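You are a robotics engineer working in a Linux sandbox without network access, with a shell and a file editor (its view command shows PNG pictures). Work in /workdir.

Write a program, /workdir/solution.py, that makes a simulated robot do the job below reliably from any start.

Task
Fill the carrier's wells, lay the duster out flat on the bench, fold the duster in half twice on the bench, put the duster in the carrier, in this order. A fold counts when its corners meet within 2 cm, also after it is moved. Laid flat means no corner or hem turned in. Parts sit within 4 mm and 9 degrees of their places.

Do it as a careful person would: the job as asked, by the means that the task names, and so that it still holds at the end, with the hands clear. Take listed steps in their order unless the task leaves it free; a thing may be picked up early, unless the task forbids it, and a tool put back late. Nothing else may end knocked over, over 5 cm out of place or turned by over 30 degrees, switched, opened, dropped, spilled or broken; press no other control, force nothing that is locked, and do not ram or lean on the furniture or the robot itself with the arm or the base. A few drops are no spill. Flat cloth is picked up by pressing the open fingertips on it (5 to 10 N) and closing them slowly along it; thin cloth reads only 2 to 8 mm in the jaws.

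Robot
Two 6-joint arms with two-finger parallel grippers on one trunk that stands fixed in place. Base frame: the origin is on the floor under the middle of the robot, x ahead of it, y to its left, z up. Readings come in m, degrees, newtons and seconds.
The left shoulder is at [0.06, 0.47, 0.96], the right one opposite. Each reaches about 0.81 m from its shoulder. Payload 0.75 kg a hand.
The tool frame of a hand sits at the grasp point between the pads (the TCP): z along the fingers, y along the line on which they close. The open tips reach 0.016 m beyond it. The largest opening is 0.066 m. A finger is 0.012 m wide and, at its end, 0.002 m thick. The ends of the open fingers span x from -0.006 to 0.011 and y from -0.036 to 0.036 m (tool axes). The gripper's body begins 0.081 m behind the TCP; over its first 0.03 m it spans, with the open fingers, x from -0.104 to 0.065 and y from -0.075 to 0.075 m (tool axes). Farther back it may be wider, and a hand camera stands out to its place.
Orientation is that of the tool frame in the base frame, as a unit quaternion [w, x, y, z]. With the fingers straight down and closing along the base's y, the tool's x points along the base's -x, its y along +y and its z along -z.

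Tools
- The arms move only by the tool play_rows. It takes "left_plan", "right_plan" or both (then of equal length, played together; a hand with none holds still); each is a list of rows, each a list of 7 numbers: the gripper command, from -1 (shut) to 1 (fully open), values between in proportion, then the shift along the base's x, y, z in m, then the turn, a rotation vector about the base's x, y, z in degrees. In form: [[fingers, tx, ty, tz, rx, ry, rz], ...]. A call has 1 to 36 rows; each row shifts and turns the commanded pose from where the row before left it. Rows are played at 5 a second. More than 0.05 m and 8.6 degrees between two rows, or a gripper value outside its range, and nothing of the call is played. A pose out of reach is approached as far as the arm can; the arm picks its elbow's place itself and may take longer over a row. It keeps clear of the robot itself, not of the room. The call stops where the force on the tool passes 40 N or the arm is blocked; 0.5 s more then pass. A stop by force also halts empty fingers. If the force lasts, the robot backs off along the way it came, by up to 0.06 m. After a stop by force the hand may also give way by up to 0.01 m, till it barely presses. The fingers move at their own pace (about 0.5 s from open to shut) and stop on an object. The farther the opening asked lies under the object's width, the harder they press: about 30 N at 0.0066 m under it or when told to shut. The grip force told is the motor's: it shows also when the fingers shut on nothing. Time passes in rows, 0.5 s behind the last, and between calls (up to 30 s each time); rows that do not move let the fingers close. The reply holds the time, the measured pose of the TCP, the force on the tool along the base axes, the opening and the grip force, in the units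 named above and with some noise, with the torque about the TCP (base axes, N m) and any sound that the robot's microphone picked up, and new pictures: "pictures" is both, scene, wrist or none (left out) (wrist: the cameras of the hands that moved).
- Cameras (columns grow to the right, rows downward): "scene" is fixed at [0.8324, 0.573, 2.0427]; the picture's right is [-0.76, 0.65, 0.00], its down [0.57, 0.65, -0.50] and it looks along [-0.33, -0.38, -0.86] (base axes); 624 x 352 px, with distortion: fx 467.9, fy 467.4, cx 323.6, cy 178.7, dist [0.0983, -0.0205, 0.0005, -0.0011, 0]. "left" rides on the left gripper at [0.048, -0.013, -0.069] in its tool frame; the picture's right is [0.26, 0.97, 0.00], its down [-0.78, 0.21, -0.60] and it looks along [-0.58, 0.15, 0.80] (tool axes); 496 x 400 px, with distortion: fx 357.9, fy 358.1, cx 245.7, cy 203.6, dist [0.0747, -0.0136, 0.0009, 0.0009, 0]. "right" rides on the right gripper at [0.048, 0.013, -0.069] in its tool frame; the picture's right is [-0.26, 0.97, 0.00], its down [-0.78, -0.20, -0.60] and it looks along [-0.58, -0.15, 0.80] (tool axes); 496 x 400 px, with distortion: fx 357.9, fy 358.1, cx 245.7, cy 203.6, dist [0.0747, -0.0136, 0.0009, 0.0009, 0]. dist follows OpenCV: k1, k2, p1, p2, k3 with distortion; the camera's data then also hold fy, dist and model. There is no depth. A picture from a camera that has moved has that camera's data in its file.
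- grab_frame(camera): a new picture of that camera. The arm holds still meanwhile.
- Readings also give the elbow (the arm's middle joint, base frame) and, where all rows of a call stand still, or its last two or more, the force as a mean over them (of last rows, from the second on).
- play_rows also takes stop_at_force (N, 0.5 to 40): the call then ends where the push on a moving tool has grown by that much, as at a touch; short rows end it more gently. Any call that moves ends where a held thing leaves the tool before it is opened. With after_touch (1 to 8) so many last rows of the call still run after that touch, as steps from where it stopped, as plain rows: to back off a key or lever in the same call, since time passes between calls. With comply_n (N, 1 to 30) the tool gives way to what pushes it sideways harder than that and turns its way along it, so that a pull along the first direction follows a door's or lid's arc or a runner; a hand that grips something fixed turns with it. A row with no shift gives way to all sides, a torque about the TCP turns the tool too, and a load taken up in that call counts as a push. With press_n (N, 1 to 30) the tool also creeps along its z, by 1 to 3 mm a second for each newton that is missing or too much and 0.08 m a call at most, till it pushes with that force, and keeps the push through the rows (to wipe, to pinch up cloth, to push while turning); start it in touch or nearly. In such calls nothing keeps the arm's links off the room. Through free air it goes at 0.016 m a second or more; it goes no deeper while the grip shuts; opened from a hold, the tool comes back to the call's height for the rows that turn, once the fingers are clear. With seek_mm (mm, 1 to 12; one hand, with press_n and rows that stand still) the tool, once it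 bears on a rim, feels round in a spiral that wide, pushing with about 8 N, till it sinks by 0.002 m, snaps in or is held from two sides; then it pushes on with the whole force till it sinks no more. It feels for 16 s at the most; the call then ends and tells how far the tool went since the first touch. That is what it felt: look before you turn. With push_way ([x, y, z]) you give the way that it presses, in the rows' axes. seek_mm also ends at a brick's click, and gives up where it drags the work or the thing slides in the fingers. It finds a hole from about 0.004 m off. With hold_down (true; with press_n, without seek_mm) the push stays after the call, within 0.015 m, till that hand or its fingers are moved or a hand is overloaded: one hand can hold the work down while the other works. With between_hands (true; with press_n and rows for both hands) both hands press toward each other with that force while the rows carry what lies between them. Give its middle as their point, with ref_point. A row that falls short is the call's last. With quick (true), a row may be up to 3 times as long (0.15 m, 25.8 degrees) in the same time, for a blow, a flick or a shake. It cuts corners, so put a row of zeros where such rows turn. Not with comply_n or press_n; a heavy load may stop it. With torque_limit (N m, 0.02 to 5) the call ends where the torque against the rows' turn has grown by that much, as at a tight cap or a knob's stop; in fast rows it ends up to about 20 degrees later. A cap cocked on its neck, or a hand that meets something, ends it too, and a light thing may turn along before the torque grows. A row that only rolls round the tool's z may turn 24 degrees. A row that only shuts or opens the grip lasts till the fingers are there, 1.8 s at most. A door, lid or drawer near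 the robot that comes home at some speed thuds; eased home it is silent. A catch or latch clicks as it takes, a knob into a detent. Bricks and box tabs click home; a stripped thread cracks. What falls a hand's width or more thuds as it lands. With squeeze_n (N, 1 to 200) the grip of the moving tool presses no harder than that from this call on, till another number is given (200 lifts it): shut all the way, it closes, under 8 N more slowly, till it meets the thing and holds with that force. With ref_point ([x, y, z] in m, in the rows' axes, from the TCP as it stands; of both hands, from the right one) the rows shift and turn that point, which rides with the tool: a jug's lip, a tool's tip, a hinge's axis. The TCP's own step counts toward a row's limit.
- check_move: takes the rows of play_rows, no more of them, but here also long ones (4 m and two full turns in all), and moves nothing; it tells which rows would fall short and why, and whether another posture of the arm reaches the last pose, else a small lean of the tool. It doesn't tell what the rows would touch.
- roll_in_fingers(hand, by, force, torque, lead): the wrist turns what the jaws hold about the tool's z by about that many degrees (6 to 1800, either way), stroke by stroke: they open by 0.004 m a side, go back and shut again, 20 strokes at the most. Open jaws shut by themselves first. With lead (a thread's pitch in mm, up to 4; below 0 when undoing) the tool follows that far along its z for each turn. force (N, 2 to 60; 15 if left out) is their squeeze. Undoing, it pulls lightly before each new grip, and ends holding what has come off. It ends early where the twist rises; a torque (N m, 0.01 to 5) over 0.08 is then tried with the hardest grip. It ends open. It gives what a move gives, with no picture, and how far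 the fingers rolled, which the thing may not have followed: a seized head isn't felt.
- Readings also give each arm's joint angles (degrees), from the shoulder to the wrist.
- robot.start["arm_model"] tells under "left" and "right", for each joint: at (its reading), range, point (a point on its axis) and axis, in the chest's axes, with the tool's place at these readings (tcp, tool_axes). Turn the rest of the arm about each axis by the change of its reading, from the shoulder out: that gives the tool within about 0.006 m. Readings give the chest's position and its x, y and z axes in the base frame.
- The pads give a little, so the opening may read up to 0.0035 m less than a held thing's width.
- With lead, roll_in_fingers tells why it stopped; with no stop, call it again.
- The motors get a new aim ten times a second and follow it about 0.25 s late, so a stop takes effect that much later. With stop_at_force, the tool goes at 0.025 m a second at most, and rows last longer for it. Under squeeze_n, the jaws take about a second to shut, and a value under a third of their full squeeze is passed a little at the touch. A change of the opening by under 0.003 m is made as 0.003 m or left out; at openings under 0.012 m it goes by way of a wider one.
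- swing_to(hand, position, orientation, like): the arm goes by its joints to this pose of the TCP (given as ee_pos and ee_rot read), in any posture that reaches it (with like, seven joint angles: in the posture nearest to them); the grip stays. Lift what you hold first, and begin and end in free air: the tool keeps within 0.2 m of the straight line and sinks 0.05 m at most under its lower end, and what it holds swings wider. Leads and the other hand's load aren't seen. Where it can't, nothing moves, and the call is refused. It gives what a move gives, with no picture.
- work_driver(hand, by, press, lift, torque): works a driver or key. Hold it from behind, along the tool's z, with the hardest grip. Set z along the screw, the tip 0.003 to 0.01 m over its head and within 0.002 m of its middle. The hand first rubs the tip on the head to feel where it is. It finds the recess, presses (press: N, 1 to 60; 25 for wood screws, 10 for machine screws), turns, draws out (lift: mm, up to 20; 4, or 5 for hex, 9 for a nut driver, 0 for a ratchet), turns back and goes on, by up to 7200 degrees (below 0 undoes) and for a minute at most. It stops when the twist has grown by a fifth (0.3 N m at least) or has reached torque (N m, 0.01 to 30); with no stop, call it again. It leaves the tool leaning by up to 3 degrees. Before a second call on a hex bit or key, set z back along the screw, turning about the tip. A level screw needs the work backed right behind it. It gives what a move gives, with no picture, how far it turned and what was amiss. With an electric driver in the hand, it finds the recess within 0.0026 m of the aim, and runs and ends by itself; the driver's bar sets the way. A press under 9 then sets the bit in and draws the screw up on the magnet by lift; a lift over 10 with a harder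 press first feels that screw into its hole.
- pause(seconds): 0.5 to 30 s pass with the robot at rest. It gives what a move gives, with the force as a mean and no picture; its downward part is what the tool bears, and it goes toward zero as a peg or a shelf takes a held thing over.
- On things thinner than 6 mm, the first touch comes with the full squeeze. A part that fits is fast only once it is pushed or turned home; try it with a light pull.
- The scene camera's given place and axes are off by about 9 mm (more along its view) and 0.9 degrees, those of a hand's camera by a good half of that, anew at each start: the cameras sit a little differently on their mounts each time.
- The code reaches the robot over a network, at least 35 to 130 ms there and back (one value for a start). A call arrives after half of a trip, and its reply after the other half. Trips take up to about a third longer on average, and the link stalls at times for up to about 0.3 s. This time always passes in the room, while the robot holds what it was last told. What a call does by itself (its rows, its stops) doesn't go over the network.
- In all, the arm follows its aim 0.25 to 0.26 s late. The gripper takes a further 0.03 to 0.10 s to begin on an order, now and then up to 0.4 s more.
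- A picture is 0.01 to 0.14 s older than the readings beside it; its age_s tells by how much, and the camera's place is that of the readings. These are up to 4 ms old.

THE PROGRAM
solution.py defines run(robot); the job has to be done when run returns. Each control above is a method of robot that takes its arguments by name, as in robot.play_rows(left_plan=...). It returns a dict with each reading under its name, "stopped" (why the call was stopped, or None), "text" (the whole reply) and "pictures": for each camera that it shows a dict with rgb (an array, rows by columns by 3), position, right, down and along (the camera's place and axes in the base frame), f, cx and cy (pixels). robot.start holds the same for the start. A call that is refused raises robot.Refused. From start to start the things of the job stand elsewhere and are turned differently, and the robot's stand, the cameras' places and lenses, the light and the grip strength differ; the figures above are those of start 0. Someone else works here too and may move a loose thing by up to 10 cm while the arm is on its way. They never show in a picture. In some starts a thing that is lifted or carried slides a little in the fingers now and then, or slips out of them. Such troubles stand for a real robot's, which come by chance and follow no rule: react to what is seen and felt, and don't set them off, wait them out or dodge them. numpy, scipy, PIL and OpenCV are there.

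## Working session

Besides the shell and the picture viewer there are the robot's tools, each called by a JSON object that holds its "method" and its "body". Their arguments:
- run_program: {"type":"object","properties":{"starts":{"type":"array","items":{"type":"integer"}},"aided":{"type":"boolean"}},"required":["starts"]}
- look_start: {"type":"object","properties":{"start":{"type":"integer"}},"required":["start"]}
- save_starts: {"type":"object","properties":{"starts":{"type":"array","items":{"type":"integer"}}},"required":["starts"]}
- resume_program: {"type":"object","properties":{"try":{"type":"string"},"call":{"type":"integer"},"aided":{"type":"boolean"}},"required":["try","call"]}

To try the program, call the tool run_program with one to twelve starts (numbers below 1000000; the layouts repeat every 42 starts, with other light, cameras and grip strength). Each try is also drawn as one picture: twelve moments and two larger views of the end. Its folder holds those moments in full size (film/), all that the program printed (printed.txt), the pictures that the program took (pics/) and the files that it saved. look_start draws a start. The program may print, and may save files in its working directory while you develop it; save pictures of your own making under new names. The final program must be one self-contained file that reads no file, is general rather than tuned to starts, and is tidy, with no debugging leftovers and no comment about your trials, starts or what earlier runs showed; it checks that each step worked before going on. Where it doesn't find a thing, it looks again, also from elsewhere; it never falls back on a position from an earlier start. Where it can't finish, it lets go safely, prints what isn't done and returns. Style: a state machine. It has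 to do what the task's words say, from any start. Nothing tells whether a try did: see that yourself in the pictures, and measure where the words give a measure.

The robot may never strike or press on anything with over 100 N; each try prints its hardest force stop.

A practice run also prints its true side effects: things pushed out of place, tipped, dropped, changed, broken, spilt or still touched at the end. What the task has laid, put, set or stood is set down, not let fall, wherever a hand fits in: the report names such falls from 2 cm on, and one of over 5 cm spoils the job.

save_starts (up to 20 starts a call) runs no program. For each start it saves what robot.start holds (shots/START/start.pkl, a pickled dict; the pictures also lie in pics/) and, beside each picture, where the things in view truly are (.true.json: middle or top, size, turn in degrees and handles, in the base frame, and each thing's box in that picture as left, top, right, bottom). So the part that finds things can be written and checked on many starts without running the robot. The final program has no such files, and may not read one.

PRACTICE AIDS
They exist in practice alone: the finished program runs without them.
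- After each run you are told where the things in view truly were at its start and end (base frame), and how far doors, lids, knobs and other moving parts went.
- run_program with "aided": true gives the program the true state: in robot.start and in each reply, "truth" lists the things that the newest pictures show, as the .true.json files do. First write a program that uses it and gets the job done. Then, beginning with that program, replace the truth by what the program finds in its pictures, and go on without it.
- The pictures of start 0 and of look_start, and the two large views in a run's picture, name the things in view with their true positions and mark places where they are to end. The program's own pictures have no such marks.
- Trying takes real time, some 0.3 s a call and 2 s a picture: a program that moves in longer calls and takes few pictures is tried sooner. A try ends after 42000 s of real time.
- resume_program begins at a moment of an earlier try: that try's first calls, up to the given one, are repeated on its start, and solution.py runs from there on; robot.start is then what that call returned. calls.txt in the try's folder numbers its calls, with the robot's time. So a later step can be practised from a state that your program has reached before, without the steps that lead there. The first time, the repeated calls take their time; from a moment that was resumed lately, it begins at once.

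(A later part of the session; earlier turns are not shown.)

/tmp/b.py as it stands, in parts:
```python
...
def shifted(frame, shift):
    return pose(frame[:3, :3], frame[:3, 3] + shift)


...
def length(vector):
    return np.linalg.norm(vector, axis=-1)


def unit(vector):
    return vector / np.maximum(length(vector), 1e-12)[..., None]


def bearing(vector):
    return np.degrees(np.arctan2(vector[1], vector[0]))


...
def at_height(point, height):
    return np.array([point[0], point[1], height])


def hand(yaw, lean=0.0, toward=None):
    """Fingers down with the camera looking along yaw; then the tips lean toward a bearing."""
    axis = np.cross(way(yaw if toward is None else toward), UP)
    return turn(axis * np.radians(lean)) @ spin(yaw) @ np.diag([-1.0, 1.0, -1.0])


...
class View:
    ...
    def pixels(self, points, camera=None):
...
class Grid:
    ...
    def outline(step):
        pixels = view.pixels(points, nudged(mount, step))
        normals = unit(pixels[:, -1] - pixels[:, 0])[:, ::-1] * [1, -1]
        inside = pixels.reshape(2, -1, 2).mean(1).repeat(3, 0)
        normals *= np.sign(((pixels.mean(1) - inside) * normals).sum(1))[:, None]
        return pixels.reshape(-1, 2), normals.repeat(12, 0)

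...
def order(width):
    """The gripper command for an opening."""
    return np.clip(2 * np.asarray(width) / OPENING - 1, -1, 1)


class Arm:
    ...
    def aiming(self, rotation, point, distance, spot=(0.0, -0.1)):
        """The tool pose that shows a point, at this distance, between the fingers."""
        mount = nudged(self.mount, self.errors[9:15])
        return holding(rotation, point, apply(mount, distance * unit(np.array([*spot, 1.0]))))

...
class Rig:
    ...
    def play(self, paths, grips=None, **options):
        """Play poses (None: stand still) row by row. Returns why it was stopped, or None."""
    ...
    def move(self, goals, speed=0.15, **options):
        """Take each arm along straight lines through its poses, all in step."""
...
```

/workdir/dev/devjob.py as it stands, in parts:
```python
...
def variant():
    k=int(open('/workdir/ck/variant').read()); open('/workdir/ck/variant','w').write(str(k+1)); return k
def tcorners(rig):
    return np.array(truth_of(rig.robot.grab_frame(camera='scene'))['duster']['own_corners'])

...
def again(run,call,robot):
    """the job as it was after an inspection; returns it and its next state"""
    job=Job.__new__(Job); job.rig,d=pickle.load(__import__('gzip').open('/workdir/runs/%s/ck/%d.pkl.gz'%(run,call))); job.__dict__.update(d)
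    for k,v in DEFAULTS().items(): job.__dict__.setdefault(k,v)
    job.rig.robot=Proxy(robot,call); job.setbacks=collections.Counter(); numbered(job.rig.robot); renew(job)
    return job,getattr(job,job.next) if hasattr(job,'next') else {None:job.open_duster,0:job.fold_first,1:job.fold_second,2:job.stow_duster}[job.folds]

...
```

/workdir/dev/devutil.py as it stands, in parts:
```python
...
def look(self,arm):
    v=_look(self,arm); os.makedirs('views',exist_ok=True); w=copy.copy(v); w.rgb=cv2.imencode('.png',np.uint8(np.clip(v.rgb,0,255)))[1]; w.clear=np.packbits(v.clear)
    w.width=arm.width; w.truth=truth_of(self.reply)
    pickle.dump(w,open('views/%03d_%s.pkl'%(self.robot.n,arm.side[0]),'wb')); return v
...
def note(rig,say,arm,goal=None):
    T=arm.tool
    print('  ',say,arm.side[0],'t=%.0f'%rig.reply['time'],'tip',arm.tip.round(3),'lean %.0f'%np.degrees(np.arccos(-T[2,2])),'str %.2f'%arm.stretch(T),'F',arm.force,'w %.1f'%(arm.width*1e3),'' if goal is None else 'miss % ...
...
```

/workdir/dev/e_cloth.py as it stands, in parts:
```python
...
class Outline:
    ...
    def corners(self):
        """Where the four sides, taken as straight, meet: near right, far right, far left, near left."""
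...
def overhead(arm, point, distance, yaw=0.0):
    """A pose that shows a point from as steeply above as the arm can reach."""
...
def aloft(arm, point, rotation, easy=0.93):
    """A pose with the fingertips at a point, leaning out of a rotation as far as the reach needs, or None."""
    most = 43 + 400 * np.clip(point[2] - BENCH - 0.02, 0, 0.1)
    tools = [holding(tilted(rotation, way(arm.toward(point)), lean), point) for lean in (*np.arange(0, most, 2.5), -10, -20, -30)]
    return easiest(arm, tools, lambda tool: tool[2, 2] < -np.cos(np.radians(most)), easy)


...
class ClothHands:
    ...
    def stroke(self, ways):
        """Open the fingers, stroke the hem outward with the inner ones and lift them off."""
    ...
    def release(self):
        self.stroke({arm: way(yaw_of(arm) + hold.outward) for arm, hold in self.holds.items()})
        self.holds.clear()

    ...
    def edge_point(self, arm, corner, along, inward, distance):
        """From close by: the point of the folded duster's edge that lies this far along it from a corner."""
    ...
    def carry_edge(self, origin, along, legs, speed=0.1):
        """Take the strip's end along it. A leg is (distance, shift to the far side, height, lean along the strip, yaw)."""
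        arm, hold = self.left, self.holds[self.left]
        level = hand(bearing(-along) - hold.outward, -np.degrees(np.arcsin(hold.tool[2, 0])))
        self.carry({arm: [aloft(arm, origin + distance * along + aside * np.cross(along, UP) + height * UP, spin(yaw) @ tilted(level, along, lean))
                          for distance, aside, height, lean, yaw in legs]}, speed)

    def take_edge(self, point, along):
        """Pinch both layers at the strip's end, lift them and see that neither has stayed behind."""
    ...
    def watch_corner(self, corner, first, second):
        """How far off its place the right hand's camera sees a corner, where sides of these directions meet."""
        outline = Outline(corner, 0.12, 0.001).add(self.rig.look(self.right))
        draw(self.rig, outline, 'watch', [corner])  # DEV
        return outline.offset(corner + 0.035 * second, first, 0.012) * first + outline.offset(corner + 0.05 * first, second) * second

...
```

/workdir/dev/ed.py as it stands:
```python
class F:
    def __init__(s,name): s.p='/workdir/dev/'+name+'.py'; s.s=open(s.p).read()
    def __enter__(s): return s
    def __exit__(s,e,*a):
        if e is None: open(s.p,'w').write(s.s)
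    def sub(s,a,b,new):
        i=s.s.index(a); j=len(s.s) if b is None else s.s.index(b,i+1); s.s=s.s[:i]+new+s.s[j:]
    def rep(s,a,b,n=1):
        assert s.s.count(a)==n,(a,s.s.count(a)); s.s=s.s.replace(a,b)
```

```bash
cd /workdir/dev; cat > /tmp/e.py <<'EOF'
from ed import F
with F('e_cloth') as f:
    f.rep("return min((tip for tip in tips if tip.angle < 112), key","return min(tips, key")
    f.rep("""        landing = left - along * np.interp(arm.width, (0.0025, 0.0031), (0, 0.009))     # a thicker hold has more hem in it
        self.carry_edge(landing, along, [(-0.153, 0.032, 0.092, -32, 20), (-0.108, 0.026, 0.068, -25, 15), (-0.068, 0.02, 0.043, -25, 8)])
        self.carry_edge(landing, along, [(-0.034, 0.014, 0.023, -25, 0), (-0.023, 0, 0.02, -25, 0)], speed=0.05)
""","""        self.carry_edge(left, along, [(-0.156, 0.032, 0.092, -32, 20), (-0.112, 0.026, 0.068, -25, 15), (-0.073, 0.02, 0.043, -25, 8)])
        self.carry_edge(left, along, [(-0.04, 0.014, 0.023, -25, 0), (-0.029, 0, 0.02, -25, 0)], speed=0.05)
""")
EOF
PYTHONPATH=. python3 /tmp/e.py; cat > x_tr.py <<'EOF'
from devjob import *
def traced(job,style=TWO_PLY,hold=0.068,land=None,release=None,pics=True):
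    h=job.hands; rig=job.rig; corners=job.outline.corners(); arm=h.left; along=unit(corners[3]-corners[0]); ahead=np.cross(along,UP); M=np.array([ahead,along,UP])
    c0=tcorners(rig); o=np.argsort(c0[:,1]); r,q=o[:2],o[2:]; q=q[np.argsort(c0[q,2])]; outer=[j for j in r if (j-q[0])%2][0]; order_=[*q,[j for j in r if j!=outer][0],outer]; base=at_height(c0[q[0]],BENCH)
    def T(say,pic=False):
        c=tcorners(rig); print('T %-8s w%.1f'%(say,arm.width*1e3),*['|%4d%4d%3d'%tuple((M@(c[j]-base)*1e3).round()) for j in order_])
        if pic and pics:
            v=rig.look(h.right); p=v.pixels(arm.tip).ravel(); a=cv2.resize(cv2.getRectSubPix(np.uint8(np.clip(v.rgb[...,::-1],0,255)),(125,100),tuple(map(float,p)))[::-1,::-1],(300,240),interpolation=cv2.INTER_CUBIC)
            b=np.uint8(np.clip(rig.look(arm).rgb[0:240,100:400,::-1],0,255))[::-1,::-1]; cv2.imwrite('g%04d.png'%rig.robot.n,np.vstack([a,b]))
    right=h.edge_point(arm,corners[0],ahead,along,hold); left=h.edge_point(arm,corners[3],ahead,-along,hold-0.005)
    rig.move({h.right:h.right.aiming(hand(bearing(along),30),corners[3],0.62,(0.0,-0.2))},speed=0.25,grips={h.right:1}); before=h.watch_corner(corners[3],-along,ahead); T('start')
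    import e_cloth; e_cloth.TWO_PLY=style; h.take_edge(right,along); T('lifted',1)
    h.carry_edge(right,along,[(0.065,0.016,0.08,-15,15),(0.105,0.027,0.103,-32,20)]); left=left+np.nan_to_num(h.watch_corner(corners[3],-along,ahead)-before); T('top',1)
    for k,legs in enumerate(land or ([(-0.156,0.032,0.092,-32,20),(-0.112,0.026,0.068,-25,15),(-0.073,0.02,0.043,-25,8)],[(-0.04,0.014,0.023,-25,0),(-0.029,0,0.02,-25,0)])):
        h.carry_edge(left,along,legs,speed=0.05 if k else 0.1); T('leg%d'%k,k)
    if release: release(h,arm,left,along,T)
    else:
        rig.play({arm:[None]*3},{arm:order(GAPE)}); T('open',1); h.stroke({arm:along})
    h.holds.clear(); T('end'); c=tcorners(rig); print('MAX %.0f'%(length(c[:,None]-c).max()*1e3))
    rig.move({arm:overhead(arm,left-0.07*along+0.015*ahead,0.3)}); cv2.imwrite('g%04d.png'%rig.robot.n,cv2.resize(np.uint8(np.clip(rig.look(arm).rgb[0:320,90:410,::-1],0,255))[::-1,::-1],(480,480)))
EOF
cat > ../solution.py <<'EOF'
import sys; sys.path.insert(0,'/workdir/dev')
from x_tr import *
@guarded
def run(robot):
    job,st=again('203_start52',343,robot); k=variant(); print('VAR',k,time.ctime())
    traced(job,style=Pinch((0.045,0.05)[k],1.0,3.2,0.012)); print(time.ctime())
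EOF
echo 0 > ../ck/variant; cat > tr.sh <<'EOF'
cd /workdir; D=$(ls -dtr runs/*_start* | tail -$1); for d in $D; do echo $d; grep -hE " T |VAR|MAX|CRASH|BEHIND|202[0-9]" $d/log.txt | cut -c5-; done; python3 - $D <<'PY'
import sys,glob,cv2,numpy as np
R=[np.hstack([cv2.imread(f) for f in sorted(glob.glob(d+'/g*.png'))]) for d in sys.argv[1:] if glob.glob(d+'/g*.png')]; W=max(r.shape[1] for r in R)
im=np.vstack([np.pad(r,((0,0),(0,W-r.shape[1]),(0,0))) for r in R]); k=min(1,1500/W); cv2.imwrite('dev/v.png',cv2.resize(im,None,fx=k,fy=k,interpolation=cv2.INTER_AREA))
PY
EOF
```

```text
(no output)
```

{"method": "resume_program", "body": {"try": "203_start52", "call": 343, "aided": true}}

```text
start 52: the program ran to its end; ended at 609 s after 41 calls; force stops 0; side effects: none; picture: runs/207_start52/film.png
truly, at the start (base frame, m): screen spray middle [0.515, -0.437, 0.796], turned -96.0 degrees; contact cleaner middle [0.527, -0.307, 0.791], turned -96.0 degrees; dusting brush middle [0.539, -0.183, 0.784], turned -96.0 degrees; heat paste middle [0.508, -0.501, 0.767], turned -96.0 degrees; solder dispenser middle [0.521, -0.372, 0.775], turned -96.0 degrees; fuse pack middle [0.534, -0.242, 0.77], turned -96.0 degrees; duster middle [0.482, 0.115, 0.761], its own corners [[0.457, 0.124, 0.741], [0.397, 0.061, 0.761], [0.605, 0.077, 0.741], [0.529, 0.217, 0.742]], 24% lying open; bench top [0.534, -0.263, 0.74], turned -96.0 degrees; carrier top [0.346, -0.259, 0.744], turned -96.0 degrees; house-call carrier middle [0.34, -0.324, 0.757], turned -96.0 degrees; long steel tray middle [0.524, -0.342, 0.746], turned -96.0 degrees
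truly, at the end (base frame, m): screen spray middle [0.404, -0.41, 0.796], turned -42.0 degrees; contact cleaner middle [0.397, -0.473, 0.791], turned -110.0 degrees; dusting brush middle [0.335, -0.403, 0.784], turned -130.0 degrees; heat paste middle [0.329, -0.465, 0.767], turned 149.0 degrees; solder dispenser middle [0.265, -0.396, 0.775], turned -82.0 degrees; fuse pack middle [0.26, -0.459, 0.77], turned -96.0 degrees; duster middle [0.413, 0.253, 0.747], its own corners [[0.345, 0.334, 0.743], [0.349, 0.341, 0.755], [0.347, 0.327, 0.752], [0.344, 0.337, 0.741]], 26% lying open; bench top [0.534, -0.263, 0.74], turned -96.0 degrees; carrier top [0.346, -0.259, 0.744], turned -96.0 degrees; blue lead middle [0.474, 0.531, 0.743]; blue plug middle [0.344, 0.545, 0.746], turned -96.0 degrees; blue plug middle [0.605, 0.519, 0.746], turned -96.0 degrees; white lead middle [0.479, 0.585, 0.743]; white plug middle [0.346, 0.6, 0.746], turned -96.0 degrees; white plug middle [0.613, 0.574, 0.746], turned -96.0 degrees
```

{"method": "resume_program", "body": {"try": "203_start52", "call": 343, "aided": true}}

```text
start 52: the program ran to its end; ended at 609 s after 41 calls; force stops 0; side effects: none; picture: runs/208_start52/film.png
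truly, at the start (base frame, m): screen spray middle [0.515, -0.437, 0.796], turned -96.0 degrees; contact cleaner middle [0.527, -0.307, 0.791], turned -96.0 degrees; dusting brush middle [0.539, -0.183, 0.784], turned -96.0 degrees; heat paste middle [0.508, -0.501, 0.767], turned -96.0 degrees; solder dispenser middle [0.521, -0.372, 0.775], turned -96.0 degrees; fuse pack middle [0.534, -0.242, 0.77], turned -96.0 degrees; duster middle [0.482, 0.115, 0.761], its own corners [[0.457, 0.124, 0.741], [0.397, 0.061, 0.761], [0.605, 0.077, 0.741], [0.529, 0.217, 0.742]], 24% lying open; bench top [0.534, -0.263, 0.74], turned -96.0 degrees; carrier top [0.346, -0.259, 0.744], turned -96.0 degrees; house-call carrier middle [0.34, -0.324, 0.757], turned -96.0 degrees; long steel tray middle [0.524, -0.342, 0.746], turned -96.0 degrees
truly, at the end (base frame, m): screen spray middle [0.404, -0.41, 0.796], turned -42.0 degrees; contact cleaner middle [0.397, -0.473, 0.791], turned -110.0 degrees; dusting brush middle [0.335, -0.403, 0.784], turned -130.0 degrees; heat paste middle [0.329, -0.465, 0.767], turned 149.0 degrees; solder dispenser middle [0.265, -0.396, 0.775], turned -82.0 degrees; fuse pack middle [0.26, -0.459, 0.77], turned -96.0 degrees; duster middle [0.411, 0.258, 0.745], its own corners [[0.34, 0.34, 0.743], [0.352, 0.339, 0.76], [0.346, 0.333, 0.758], [0.34, 0.344, 0.741]], 26% lying open; bench top [0.534, -0.263, 0.74], turned -96.0 degrees; carrier top [0.346, -0.259, 0.744], turned -96.0 degrees; blue lead middle [0.474, 0.531, 0.743]; blue plug middle [0.344, 0.545, 0.746], turned -96.0 degrees; blue plug middle [0.605, 0.519, 0.746], turned -96.0 degrees; white lead middle [0.479, 0.585, 0.743]; white plug middle [0.346, 0.6, 0.746], turned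 -96.0 degrees
```

```bash
bash /workdir/dev/tr.sh 2
```

```text
runs/207_start52
VAR 0 Tue Jan  5 03:28:15 2027
T start    w65.5 |   0   0  1 |   0  -2  4 |   8-329  5 |   1-335  4
   BEHIND 12 63
T lifted   w2.9 |  -1 -10  1 |  -1 -13  4 |  36-300 81 |  23-307 71
T top      w2.9 |  -1 -11  1 |  -2 -14  4 |  56-244136 |  39-251125
T leg0     w2.9 |  -1 -11  1 |  -2 -14  4 |  37 -85 79 |  21 -97 68
T leg1     w2.9 |  -2 -10  1 |  -2 -13  4 |  21 -31 55 |   7 -49 48
T open     w35.8 |  -2 -10  1 |  -2 -13  4 |   1 -13 22 |   1 -21 10
T end      w35.8 |  -3 -10  1 |  -2 -13  3 |   2  -6 15 |   1 -20 12
MAX 15
Tue Jan  5 03:31:25 2027
runs/208_start52
VAR 1 Tue Jan  5 03:32:27 2027
T start    w65.5 |   0   0  1 |   0  -2  4 |   8-329  5 |   1-335  4
   BEHIND 0 63
T lifted   w2.4 |  -1 -14  1 |  -1 -18  5 |  39-298 81 |  22-304 72
T top      w2.4 |  -2 -14  1 |  -1 -18  5 |  58-245136 |  40-250128
T leg0     w2.4 |  -2 -14  1 |  -1 -18  5 |  38 -95 77 |  21-100 72
T leg1     w2.4 |  -7  -4  1 |  -7  -8  5 |  23 -40 56 |  10 -52 56
T open     w36.4 |  -7  -4  1 |  -7  -8  6 |   4 -14 28 |   0 -23 31
T end      w36.4 |  -8  -4  1 |  -7  -8  3 |   5  -8 20 |  -1 -14 18
MAX 23
Tue Jan  5 03:35:41 2027
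```

View /workdir/dev/v.png

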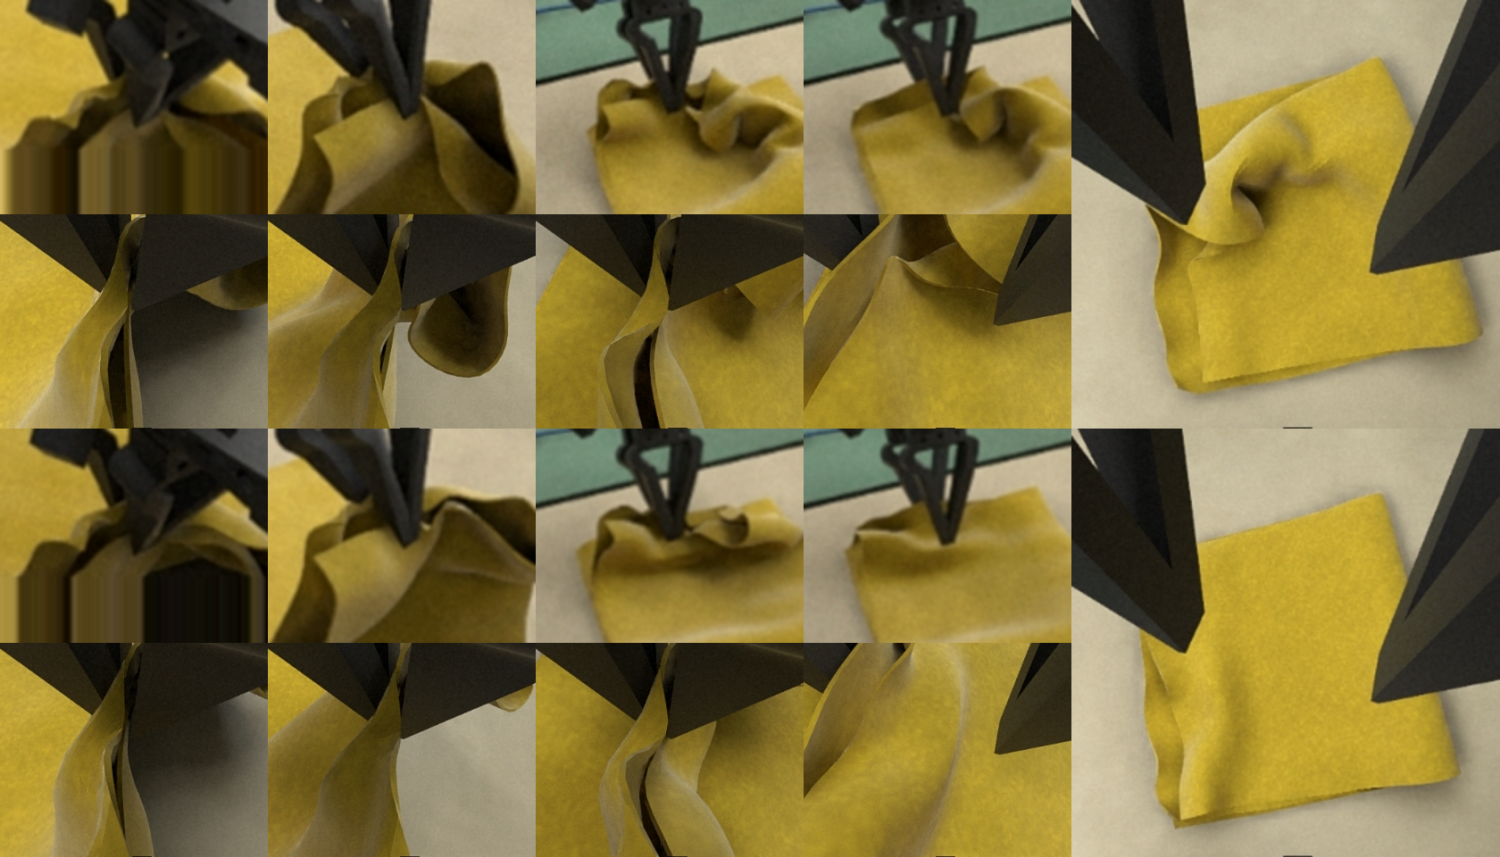

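```bash
cd /workdir/dev; cat >> x_tr.py <<'EOF'
    return left,along,T
def pat(job,corner,along,T,inset=0.012,side=0.01,force=3,gape=0.06):
    h=job.hands; rig=job.rig; arm=h.left; ahead=np.cross(along,UP)
    tool=aloft(arm,corner-inset*along+(side+gape/2)*ahead,hand(bearing(along)))
    rig.move({arm:[shifted(tool,UP*0.06-0.035*along),shifted(tool,UP*0.018-0.035*along)]},grips={arm:order(gape)})
    rig.move({arm:shifted(tool,UP*0.013)},speed=0.05); T('over')
    rig.play({arm:[None]*8},press_n=force,push_way=DOWN); T('pressed'); note(rig,' T z',arm)
    rig.move({arm:shifted(tool,UP*0.06)},speed=0.08); T('patted')
EOF
cat > ../solution.py <<'EOF'
import sys; sys.path.insert(0,'/workdir/dev')
from x_tr import *
@guarded
def run(robot):
    job,st=again('203_start52',343,robot); k=variant(); o=(0.055,0.062)[k]; print('VAR',o); e=o-0.05
    left,along,T=traced(job,style=Pinch(o,1.0,3.2*0.045/o,0.012),land=([(-0.156,0.032,0.092,-32,20),(-0.112-e/2,0.026,0.068,-25,15),(-0.076-e,0.02,0.043,-25,8)],[(-0.046-e,0.012,0.023,-25,0),(-0.035-e,0,0.02,-25,0)]))
    pat(job,left-0.063*np.cross(along,UP),along,T)
EOF
echo 0 > ../ck/variant
```

```text
(no output)
```

{"method": "resume_program", "body": {"try": "203_start52", "call": 343, "aided": true}}

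```text
start 52: the program ran to its end; ended at 619 s after 48 calls; force stops 0; side effects: none; picture: runs/209_start52/film.png
truly, at the start (base frame, m): screen spray middle [0.515, -0.437, 0.796], turned -96.0 degrees; contact cleaner middle [0.527, -0.307, 0.791], turned -96.0 degrees; dusting brush middle [0.539, -0.183, 0.784], turned -96.0 degrees; heat paste middle [0.508, -0.501, 0.767], turned -96.0 degrees; solder dispenser middle [0.521, -0.372, 0.775], turned -96.0 degrees; fuse pack middle [0.534, -0.242, 0.77], turned -96.0 degrees; duster middle [0.482, 0.115, 0.761], its own corners [[0.457, 0.124, 0.741], [0.397, 0.061, 0.761], [0.605, 0.077, 0.741], [0.529, 0.217, 0.742]], 24% lying open; bench top [0.534, -0.263, 0.74], turned -96.0 degrees; carrier top [0.346, -0.259, 0.744], turned -96.0 degrees; house-call carrier middle [0.34, -0.324, 0.757], turned -96.0 degrees; long steel tray middle [0.524, -0.342, 0.746], turned -96.0 degrees
truly, at the end (base frame, m): screen spray middle [0.404, -0.41, 0.796], turned -42.0 degrees; contact cleaner middle [0.397, -0.473, 0.791], turned -110.0 degrees; dusting brush middle [0.335, -0.403, 0.784], turned -130.0 degrees; heat paste middle [0.329, -0.465, 0.767], turned 149.0 degrees; solder dispenser middle [0.265, -0.396, 0.775], turned -82.0 degrees; fuse pack middle [0.26, -0.459, 0.77], turned -96.0 degrees; duster middle [0.41, 0.243, 0.746], its own corners [[0.345, 0.335, 0.743], [0.351, 0.328, 0.756], [0.349, 0.315, 0.752], [0.345, 0.338, 0.741]], 27% lying open; bench top [0.534, -0.263, 0.74], turned -96.0 degrees; carrier top [0.346, -0.259, 0.744], turned -96.0 degrees; blue plug middle [0.344, 0.545, 0.746], turned -96.0 degrees; blue lead middle [0.474, 0.531, 0.743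]; white plug middle [0.346, 0.6, 0.746], turned -96.0 degrees; white lead middle [0.479, 0.585, 0.743]; blue plug middle [0.605, 0.519, 0.746], turned -96.0 degrees; yellow plug middle [0.36, 0.654, 0.746], turned -96.0 degrees; yellow lead middle [0.485, 0.64, 0.743]
```

{"method": "resume_program", "body": {"try": "203_start52", "call": 343, "aided": true}}

```text
start 52: the program ran to its end; ended at 625 s after 48 calls; force stops 0; side effects: none; picture: runs/210_start52/film.png
truly, at the start (base frame, m): screen spray middle [0.515, -0.437, 0.796], turned -96.0 degrees; contact cleaner middle [0.527, -0.307, 0.791], turned -96.0 degrees; dusting brush middle [0.539, -0.183, 0.784], turned -96.0 degrees; heat paste middle [0.508, -0.501, 0.767], turned -96.0 degrees; solder dispenser middle [0.521, -0.372, 0.775], turned -96.0 degrees; fuse pack middle [0.534, -0.242, 0.77], turned -96.0 degrees; duster middle [0.482, 0.115, 0.761], its own corners [[0.457, 0.124, 0.741], [0.397, 0.061, 0.761], [0.605, 0.077, 0.741], [0.529, 0.217, 0.742]], 24% lying open; bench top [0.534, -0.263, 0.74], turned -96.0 degrees; carrier top [0.346, -0.259, 0.744], turned -96.0 degrees; house-call carrier middle [0.34, -0.324, 0.757], turned -96.0 degrees; long steel tray middle [0.524, -0.342, 0.746], turned -96.0 degrees
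truly, at the end (base frame, m): screen spray middle [0.404, -0.41, 0.796], turned -42.0 degrees; contact cleaner middle [0.397, -0.473, 0.791], turned -110.0 degrees; dusting brush middle [0.335, -0.403, 0.784], turned -130.0 degrees; heat paste middle [0.329, -0.465, 0.767], turned 149.0 degrees; solder dispenser middle [0.265, -0.396, 0.775], turned -82.0 degrees; fuse pack middle [0.26, -0.459, 0.77], turned -96.0 degrees; duster middle [0.41, 0.24, 0.746], its own corners [[0.338, 0.324, 0.744], [0.344, 0.315, 0.759], [0.339, 0.308, 0.749], [0.337, 0.327, 0.741]], 27% lying open; bench top [0.534, -0.263, 0.74], turned -96.0 degrees; carrier top [0.346, -0.259, 0.744], turned -96.0 degrees; blue plug middle [0.344, 0.545, 0.746], turned -96.0 degrees; blue lead middle [0.474, 0.531, 0.743]; white plug middle [0.346, 0.6, 0.746], turned -96.0 degrees; white lead middle [0.479, 0.585, 0.743]; blue plug middle [0.605, 0.519, 0.746], turned -96.0 degrees; yellow lead middle [0.485, 0.64, 0.743]; white plug middle [0.613, 0.574, 0.746], turned -96.0 degrees
```

```bash
bash /workdir/dev/tr.sh 2
```

```text
runs/209_start52
VAR 0.055
T start    w65.5 |   0   0  1 |   0  -2  4 |   8-329  5 |   1-335  4
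   BEHIND 9 65
T lifted   w3.2 |  -1 -13  1 |   0 -17  4 |  41-293 87 |  26-294 81
T top      w2.9 |  -2 -15  1 |  -1 -19  4 |  63-236144 |  50-241138
T leg0     w2.9 |  -2 -15  1 |  -1 -19  4 |  47 -91 85 |  33-101 80
T leg1     w2.9 |  -2  -9  1 |  -2 -12  3 |  32 -40 61 |  18 -57 59
T open     w35.8 |  -2  -9  1 |  -2 -13  4 |  10 -19 19 |   3 -36 19
T end      w35.8 |  -2  -9  1 |  -2 -12  4 |   7 -17 16 |   5 -33 16
MAX 29
T over     w59.8 |  -3  -9  1 |  -2 -13  3 |   6 -18 16 |   5 -32 11
T pressed  w59.8 |  -3  -9  1 |  -2 -13  3 |   6 -19 16 |   5 -32  8
    T z l t=618 tip [0.38  0.312 0.751] lean 1 str 0.59 F [ 1.98 -1.06 -0.03] w 59.8  
T patted   w59.8 |  -2  -9  1 |  -2 -12  3 |   5 -19 16 |   4 -32 12
runs/210_start52
VAR 0.062
T start    w65.5 |   0   0  1 |   0  -2  4 |   8-329  5 |   1-335  4
   BEHIND 1 64
T lifted   w2.4 |  -3 -16  1 |  -3 -18  4 |  27-312 74 |  35-327 56
T top      w2.2 |  -6 -28  1 |  -6 -31  4 |  47-252133 |  65-276128
T leg0     w2.2 |  -6 -28  1 |  -6 -31  4 |  16-115 64 |  33-153 68
T leg1     w2.2 |  -8 -21  1 |  -8 -24  4 |   1 -68 47 |  17-106 49
T open     w36.2 |  -8 -21  1 |  -8 -24  4 |  -2 -42 25 |  -4 -45 24
T end      w36.2 |  -9 -21  1 |  -8 -24  4 |  -1 -33 19 |  -5 -40  9
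MAX 23
T over     w60.1 |  -9 -21  1 |  -8 -24  4 |  -1 -31 18 |  -5 -40 10
T pressed  w60.1 |  -9 -21  1 |  -8 -24  4 |  -1 -31 18 |  -5 -40 10
    T z l t=623 tip [0.376 0.301 0.751] lean 1 str 0.59 F [ 2.02 -1.06 -0.14] w 60.1  
T patted   w60.1 |  -9 -21  1 |  -8 -24  4 |  -1 -32 19 |  -5 -40  9
```

View /workdir/dev/v.png

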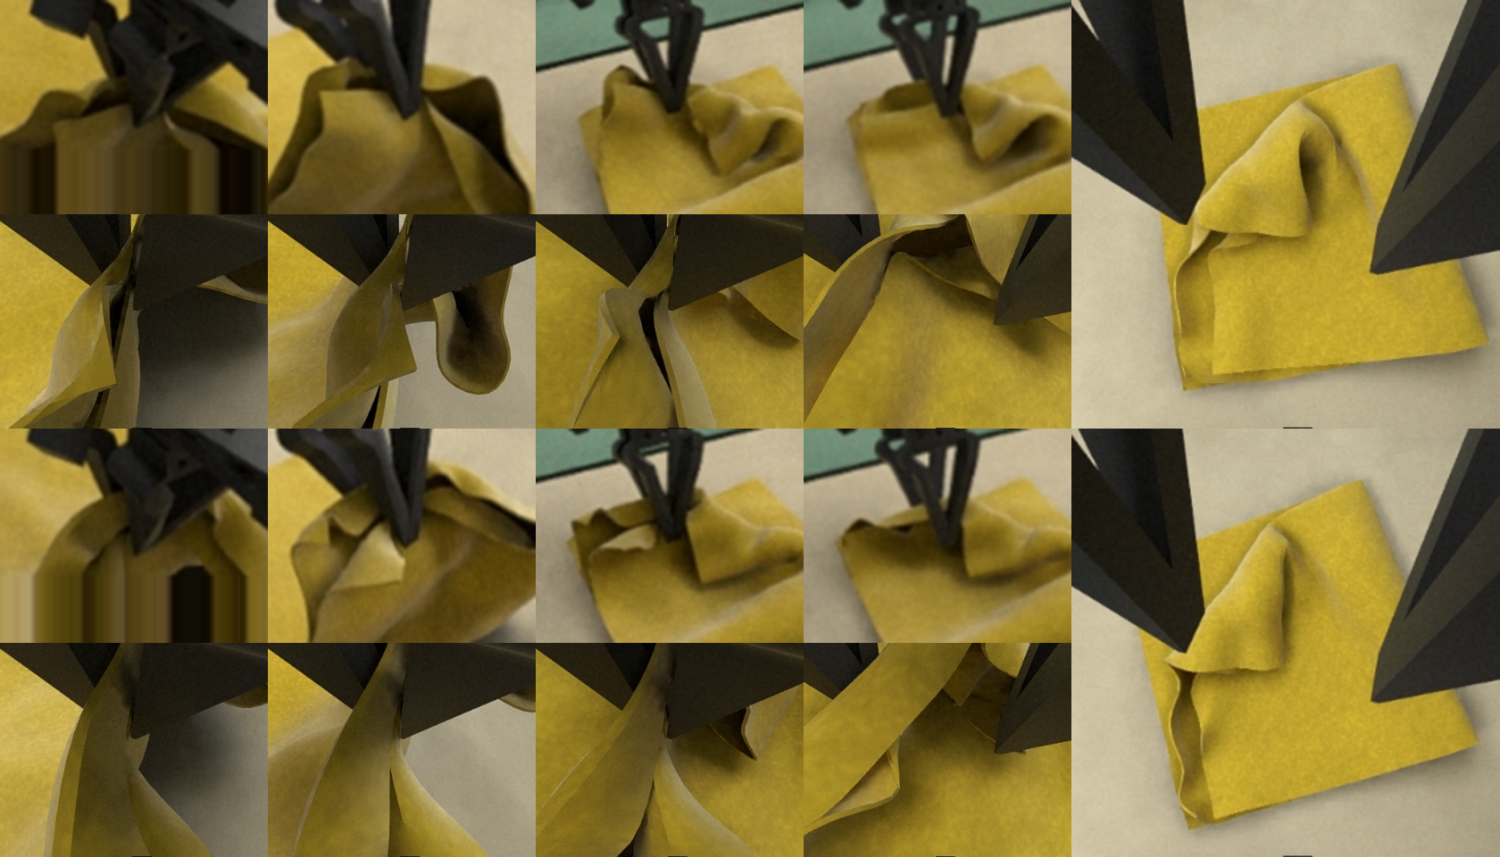

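```bash
cd /workdir/dev; sed -i 's/def pat(job,corner,along,T,inset=0.012,side=0.01,force=3/def pat(job,corner,along,T,inset=0.008,side=0.008,force=7/; s/rig.move({arm:shifted(tool,UP\*0.013)},speed=0.05)/rig.move({arm:shifted(tool,UP*0.011)},speed=0.05)/' x_tr.py
cat > ../solution.py <<'EOF'
import sys; sys.path.insert(0,'/workdir/dev')
from x_tr import *
@guarded
def run(robot):
    job,st=again('203_start52',343,robot); k=variant(); o=(0.045,0.055)[k]; print('VAR',o); e=(o-0.045)/2
    left,along,T=traced(job,style=Pinch(o,1.0,3.2*0.045/o,0.012),land=([(-0.156,0.032,0.095,-70,20),(-0.112,0.026,0.072,-62,15),(-0.073,0.02,0.046,-50,8)],[(-0.04-e,0.014,0.023,-40,0),(-0.026-e,0,0.018,-40,0)]))
    pat(job,left-0.063*np.cross(along,UP),along,T)
EOF
echo 0 > ../ck/variant
```

```text
(no output)
```

{"method": "resume_program", "body": {"try": "203_start52", "call": 343, "aided": true}}

```text
start 52: the program ran to its end; ended at 620 s after 48 calls; force stops 0; side effects: none; picture: runs/211_start52/film.png
truly, at the start (base frame, m): screen spray middle [0.515, -0.437, 0.796], turned -96.0 degrees; contact cleaner middle [0.527, -0.307, 0.791], turned -96.0 degrees; dusting brush middle [0.539, -0.183, 0.784], turned -96.0 degrees; heat paste middle [0.508, -0.501, 0.767], turned -96.0 degrees; solder dispenser middle [0.521, -0.372, 0.775], turned -96.0 degrees; fuse pack middle [0.534, -0.242, 0.77], turned -96.0 degrees; duster middle [0.482, 0.115, 0.761], its own corners [[0.457, 0.124, 0.741], [0.397, 0.061, 0.761], [0.605, 0.077, 0.741], [0.529, 0.217, 0.742]], 24% lying open; bench top [0.534, -0.263, 0.74], turned -96.0 degrees; carrier top [0.346, -0.259, 0.744], turned -96.0 degrees; house-call carrier middle [0.34, -0.324, 0.757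], turned -96.0 degrees; long steel tray middle [0.524, -0.342, 0.746], turned -96.0 degrees
truly, at the end (base frame, m): screen spray middle [0.404, -0.41, 0.796], turned -42.0 degrees; contact cleaner middle [0.397, -0.473, 0.791], turned -110.0 degrees; dusting brush middle [0.335, -0.403, 0.784], turned -130.0 degrees; heat paste middle [0.329, -0.465, 0.767], turned 149.0 degrees; solder dispenser middle [0.265, -0.396, 0.775], turned -82.0 degrees; fuse pack middle [0.26, -0.459, 0.77], turned -96.0 degrees; duster middle [0.41, 0.252, 0.744], its own corners [[0.34, 0.336, 0.743], [0.345, 0.331, 0.755], [0.34, 0.324, 0.746], [0.34, 0.34, 0.741]], 27% lying open; bench top [0.534, -0.263, 0.74], turned -96.0 degrees; carrier top [0.346, -0.259, 0.744], turned -96.0 degrees; blue plug middle [0.344, 0.545, 0.746], turned -96.0 degrees; blue lead middle [0.474, 0.531, 0.743]; white plug middle [0.346, 0.6, 0.746], turned -96.0 degrees; white lead middle [0.479, 0.585, 0.743]; blue plug middle [0.605, 0.519, 0.746], turned -96.0 degrees; yellow lead middle [0.485, 0.64, 0.743]; white plug middle [0.613, 0.574, 0.746], turned -96.0 degrees
```

{"method": "resume_program", "body": {"try": "203_start52", "call": 343, "aided": true}}

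```text
start 52: the program ran to its end; ended at 621 s after 48 calls; force stops 0; side effects: none; picture: runs/212_start52/film.png
truly, at the start (base frame, m): screen spray middle [0.515, -0.437, 0.796], turned -96.0 degrees; contact cleaner middle [0.527, -0.307, 0.791], turned -96.0 degrees; dusting brush middle [0.539, -0.183, 0.784], turned -96.0 degrees; heat paste middle [0.508, -0.501, 0.767], turned -96.0 degrees; solder dispenser middle [0.521, -0.372, 0.775], turned -96.0 degrees; fuse pack middle [0.534, -0.242, 0.77], turned -96.0 degrees; duster middle [0.482, 0.115, 0.761], its own corners [[0.457, 0.124, 0.741], [0.397, 0.061, 0.761], [0.605, 0.077, 0.741], [0.529, 0.217, 0.742]], 24% lying open; bench top [0.534, -0.263, 0.74], turned -96.0 degrees; carrier top [0.346, -0.259, 0.744], turned -96.0 degrees; house-call carrier middle [0.34, -0.324, 0.757], turned -96.0 degrees; long steel tray middle [0.524, -0.342, 0.746], turned -96.0 degrees
truly, at the end (base frame, m): screen spray middle [0.404, -0.41, 0.796], turned -42.0 degrees; contact cleaner middle [0.397, -0.473, 0.791], turned -110.0 degrees; dusting brush middle [0.335, -0.403, 0.784], turned -130.0 degrees; heat paste middle [0.329, -0.465, 0.767], turned 149.0 degrees; solder dispenser middle [0.265, -0.396, 0.775], turned -82.0 degrees; fuse pack middle [0.26, -0.459, 0.77], turned -96.0 degrees; duster middle [0.409, 0.256, 0.744], its own corners [[0.338, 0.342, 0.743], [0.346, 0.335, 0.756], [0.342, 0.329, 0.747], [0.338, 0.344, 0.741]], 26% lying open; bench top [0.534, -0.263, 0.74], turned -96.0 degrees; carrier top [0.346, -0.259, 0.744], turned -96.0 degrees; blue plug middle [0.344, 0.545, 0.746], turned -96.0 degrees; blue lead middle [0.474, 0.531, 0.743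]; white plug middle [0.346, 0.6, 0.746], turned -96.0 degrees; white lead middle [0.479, 0.585, 0.743]; blue plug middle [0.605, 0.519, 0.746], turned -96.0 degrees; yellow lead middle [0.485, 0.64, 0.743]; white plug middle [0.613, 0.574, 0.746], turned -96.0 degrees
```

```bash
bash /workdir/dev/tr.sh 2 | grep -vE "start|lifted|top"
```

```text
VAR 0.045
   BEHIND 0 61
T leg0     w2.7 |  -1 -13  1 |   0 -17  4 |  29 -55 43 |  22 -67 43
T leg1     w2.7 |  -3  -8  1 |  -3 -12  4 |   5 -20 34 |   1 -29 30
T open     w35.7 |  -3  -8  1 |  -3 -12  3 |   2 -18 17 |  -1 -25  7
T end      w35.7 |  -4  -8  1 |  -3 -12  3 |   2 -17 16 |  -2 -24 10
MAX 18
T over     w59.7 |  -4  -8  1 |  -4 -12  3 |   0 -15 16 |  -2 -24  8
T pressed  w60.0 |  -4  -8  0 |  -3 -12  1 |   2 -15 12 |  -1 -24  3
    T z l t=618 tip [0.381 0.319 0.744] lean 1 str 0.58 F [-0.11 -0.02  6.24] w 60.0  
T patted   w59.7 |  -7  -8  1 |  -7 -12  3 |  -2 -16 15 |  -6 -24  6
VAR 0.055
   BEHIND 0 62
T leg0     w2.1 |  -1 -12  1 |  -1 -15  4 |  30 -50 50 |  18 -75 57
T leg1     w2.1 |  -6  -4  1 |  -5  -7  4 |   8 -18 36 |   3 -31 29
T open     w36.2 |  -7  -4  1 |  -6  -7  4 |   2 -14 18 |   1 -22  7
T end      w36.2 |  -7  -4  1 |  -6  -7  3 |   2 -13 16 |  -2 -21  8
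MAX 20
T over     w60.1 |  -8  -4  1 |  -6  -7  3 |   2 -12 15 |  -1 -18  6
T pressed  w60.4 |  -8  -5  1 |  -6  -7  1 |   4 -12 12 |   0 -19  3
    T z l t=619 tip [0.38  0.321 0.744] lean 2 str 0.58 F [ 0.09 -0.03  6.43] w 60.4  
T patted   w60.1 | -10  -4  1 |  -9  -6  3 |  -1 -12 16 |  -4 -18  7
```

View /workdir/dev/v.png

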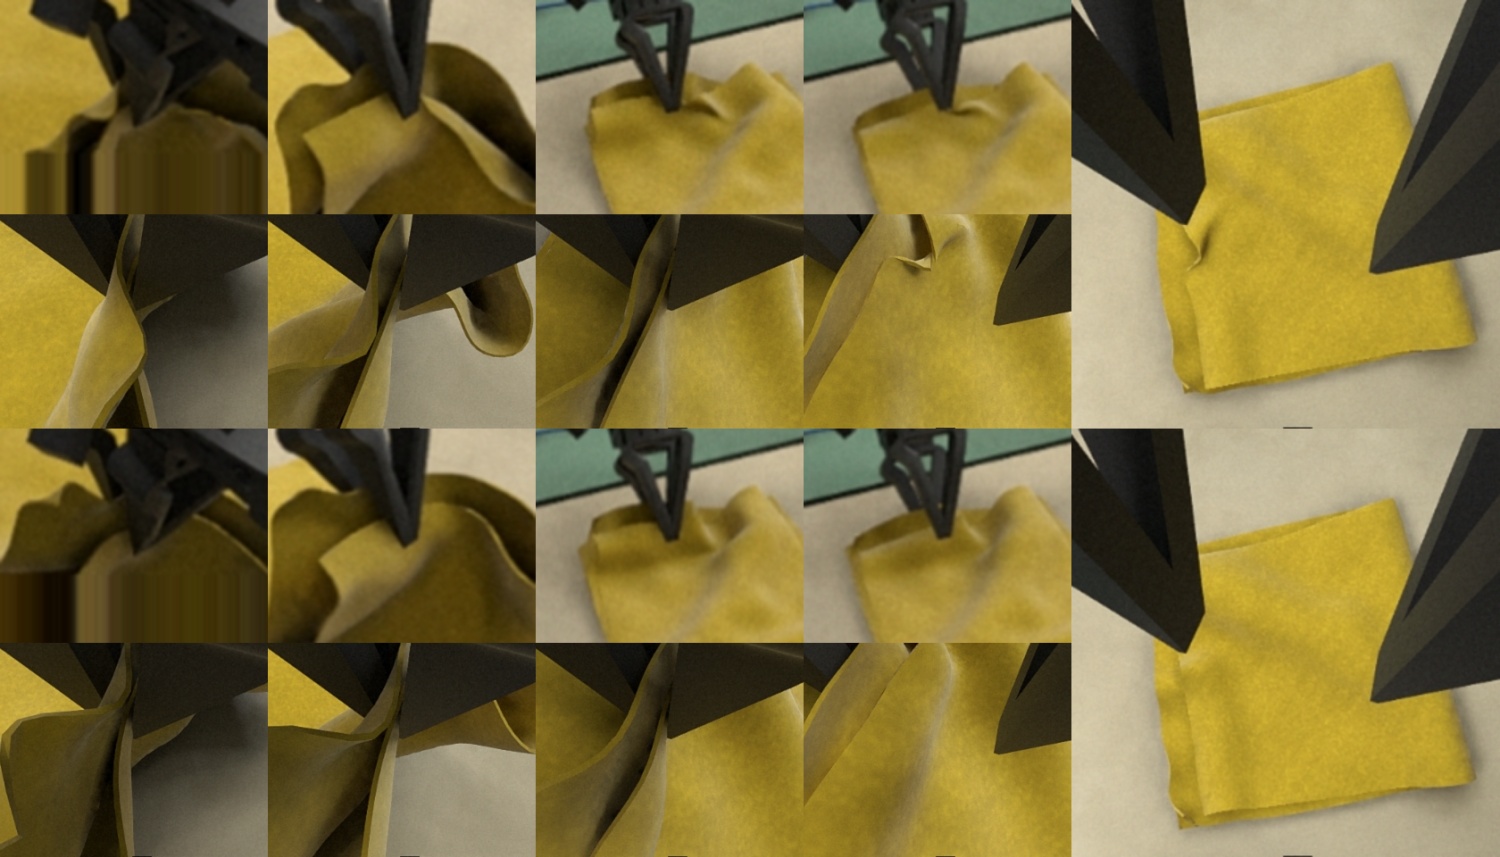

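```bash
cd /workdir/dev; cat > ../solution.py <<'EOF'
import sys; sys.path.insert(0,'/workdir/dev')
from x_tr import *
@guarded
def run(robot):
    job,st=again('203_start52',343,robot); k=variant(); s=(0,0.5)[k]; print('VAR',s)
    P=lambda *L:[(a,b*s,c,d,e*s) for a,b,c,d,e in L]
    traced(job,style=Pinch(0.05,1.0,2.9,0.012),rise=P((0.065,0.016,0.08,-15,15),(0.105,0.027,0.103,-40,20)),land=(P((-0.156,0.032,0.105,-70,20),(-0.111,0.026,0.092,-70,15),(-0.071,0.02,0.07,-60,8)),P((-0.041,0.01,0.045,-50,0),(-0.027,0.002,0.028,-43,0),(-0.021,0,0.018,-40,0))),pics=False)
EOF
sed -i 's/land=None,release=None/rise=None,land=None,release=None/; s/h.carry_edge(right,along,\[(0.065/h.carry_edge(right,along,rise or [(0.065/' x_tr.py; echo 0 > ../ck/variant; sed -i 's/^im=np.vstack(\(.*\)); k=/im=np.hstack(R) if W<500 else np.vstack(\1); k=/' tr.sh
```

```text
(no output)
```

{"method": "resume_program", "body": {"try": "203_start52", "call": 343, "aided": true}}

```text
start 52: the program ran to its end; ended at 604 s after 33 calls; force stops 0; side effects: none; picture: runs/213_start52/film.png
truly, at the start (base frame, m): screen spray middle [0.515, -0.437, 0.796], turned -96.0 degrees; contact cleaner middle [0.527, -0.307, 0.791], turned -96.0 degrees; dusting brush middle [0.539, -0.183, 0.784], turned -96.0 degrees; heat paste middle [0.508, -0.501, 0.767], turned -96.0 degrees; solder dispenser middle [0.521, -0.372, 0.775], turned -96.0 degrees; fuse pack middle [0.534, -0.242, 0.77], turned -96.0 degrees; duster middle [0.482, 0.115, 0.761], its own corners [[0.457, 0.124, 0.741], [0.397, 0.061, 0.761], [0.605, 0.077, 0.741], [0.529, 0.217, 0.742]], 24% lying open; bench top [0.534, -0.263, 0.74], turned -96.0 degrees; carrier top [0.346, -0.259, 0.744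], turned -96.0 degrees; house-call carrier middle [0.34, -0.324, 0.757], turned -96.0 degrees; long steel tray middle [0.524, -0.342, 0.746], turned -96.0 degrees
truly, at the end (base frame, m): screen spray middle [0.404, -0.41, 0.796], turned -42.0 degrees; contact cleaner middle [0.397, -0.473, 0.791], turned -110.0 degrees; dusting brush middle [0.335, -0.403, 0.784], turned -130.0 degrees; heat paste middle [0.329, -0.465, 0.767], turned 149.0 degrees; solder dispenser middle [0.265, -0.396, 0.775], turned -82.0 degrees; fuse pack middle [0.26, -0.459, 0.77], turned -96.0 degrees; duster middle [0.412, 0.254, 0.745], its own corners [[0.343, 0.327, 0.743], [0.35, 0.349, 0.75], [0.342, 0.338, 0.747], [0.343, 0.331, 0.741]], 27% lying open; bench top [0.534, -0.263, 0.74], turned -96.0 degrees; carrier top [0.346, -0.259, 0.744], turned -96.0 degrees; blue lead middle [0.474, 0.531, 0.743]; blue plug middle [0.344, 0.545, 0.746], turned -96.0 degrees; blue plug middle [0.605, 0.519, 0.746], turned -96.0 degrees; white lead middle [0.479, 0.585, 0.743]; white plug middle [0.346, 0.6, 0.746], turned -96.0 degrees
```

{"method": "resume_program", "body": {"try": "203_start52", "call": 343, "aided": true}}

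```text
start 52: the program ran to its end; ended at 604 s after 33 calls; force stops 0; side effects: none; picture: runs/214_start52/film.png
truly, at the start (base frame, m): screen spray middle [0.515, -0.437, 0.796], turned -96.0 degrees; contact cleaner middle [0.527, -0.307, 0.791], turned -96.0 degrees; dusting brush middle [0.539, -0.183, 0.784], turned -96.0 degrees; heat paste middle [0.508, -0.501, 0.767], turned -96.0 degrees; solder dispenser middle [0.521, -0.372, 0.775], turned -96.0 degrees; fuse pack middle [0.534, -0.242, 0.77], turned -96.0 degrees; duster middle [0.482, 0.115, 0.761], its own corners [[0.457, 0.124, 0.741], [0.397, 0.061, 0.761], [0.605, 0.077, 0.741], [0.529, 0.217, 0.742]], 24% lying open; bench top [0.534, -0.263, 0.74], turned -96.0 degrees; carrier top [0.346, -0.259, 0.744], turned -96.0 degrees; house-call carrier middle [0.34, -0.324, 0.757], turned -96.0 degrees; long steel tray middle [0.524, -0.342, 0.746], turned -96.0 degrees
truly, at the end (base frame, m): screen spray middle [0.404, -0.41, 0.796], turned -42.0 degrees; contact cleaner middle [0.397, -0.473, 0.791], turned -110.0 degrees; dusting brush middle [0.335, -0.403, 0.784], turned -130.0 degrees; heat paste middle [0.329, -0.465, 0.767], turned 149.0 degrees; solder dispenser middle [0.265, -0.396, 0.775], turned -82.0 degrees; fuse pack middle [0.26, -0.459, 0.77], turned -96.0 degrees; duster middle [0.412, 0.255, 0.745], its own corners [[0.344, 0.329, 0.743], [0.347, 0.345, 0.75], [0.342, 0.337, 0.752], [0.343, 0.333, 0.741]], 27% lying open; bench top [0.534, -0.263, 0.74], turned -96.0 degrees; carrier top [0.346, -0.259, 0.744], turned -96.0 degrees; blue lead middle [0.474, 0.531, 0.743]; blue plug middle [0.344, 0.545, 0.746], turned -96.0 degrees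; blue plug middle [0.605, 0.519, 0.746], turned -96.0 degrees; white lead middle [0.479, 0.585, 0.743]; white plug middle [0.346, 0.6, 0.746], turned -96.0 degrees
```

```bash
bash /workdir/dev/tr.sh 2 | grep -vE "start|lifted"
```

```text
VAR 0
   BEHIND 3 64
T top      w2.4 |  -2 -15  1 |  -2 -19  5 |  26-221140 |  10-222124
T leg0     w2.2 |  -2 -15  1 |  -2 -19  4 |   9 -58 88 |   2 -64 73
T leg1     w2.2 |  -2 -15  1 |  -1 -19  4 |  14 -10 47 |   3 -33 47
T open     w36.3 |  -2 -16  1 |  -1 -19  3 |   3   1 16 |  -3 -11 12
T end      w36.3 |  -3 -16  1 |  -3 -20  3 |   2   2 10 |  -5 -10  7
MAX 24
VAR 0.5
   BEHIND 0 65
T top      w2.2 |  -1 -14  1 |   0 -18  4 |  42-231140 |  22-241125
T leg0     w2.2 |  -1 -14  1 |   0 -18  4 |  22 -72 95 |   8 -83 92
T leg1     w2.2 |  -1 -14  1 |   0 -18  4 |  15 -18 45 |   2 -38 47
T open     w36.3 |  -2 -14  1 |  -1 -18  3 |   0  -4 15 |  -3 -12 15
T end      w36.3 |  -4 -14  1 |  -2 -18  3 |  -1  -2 10 |  -5 -11 12
MAX 18
```

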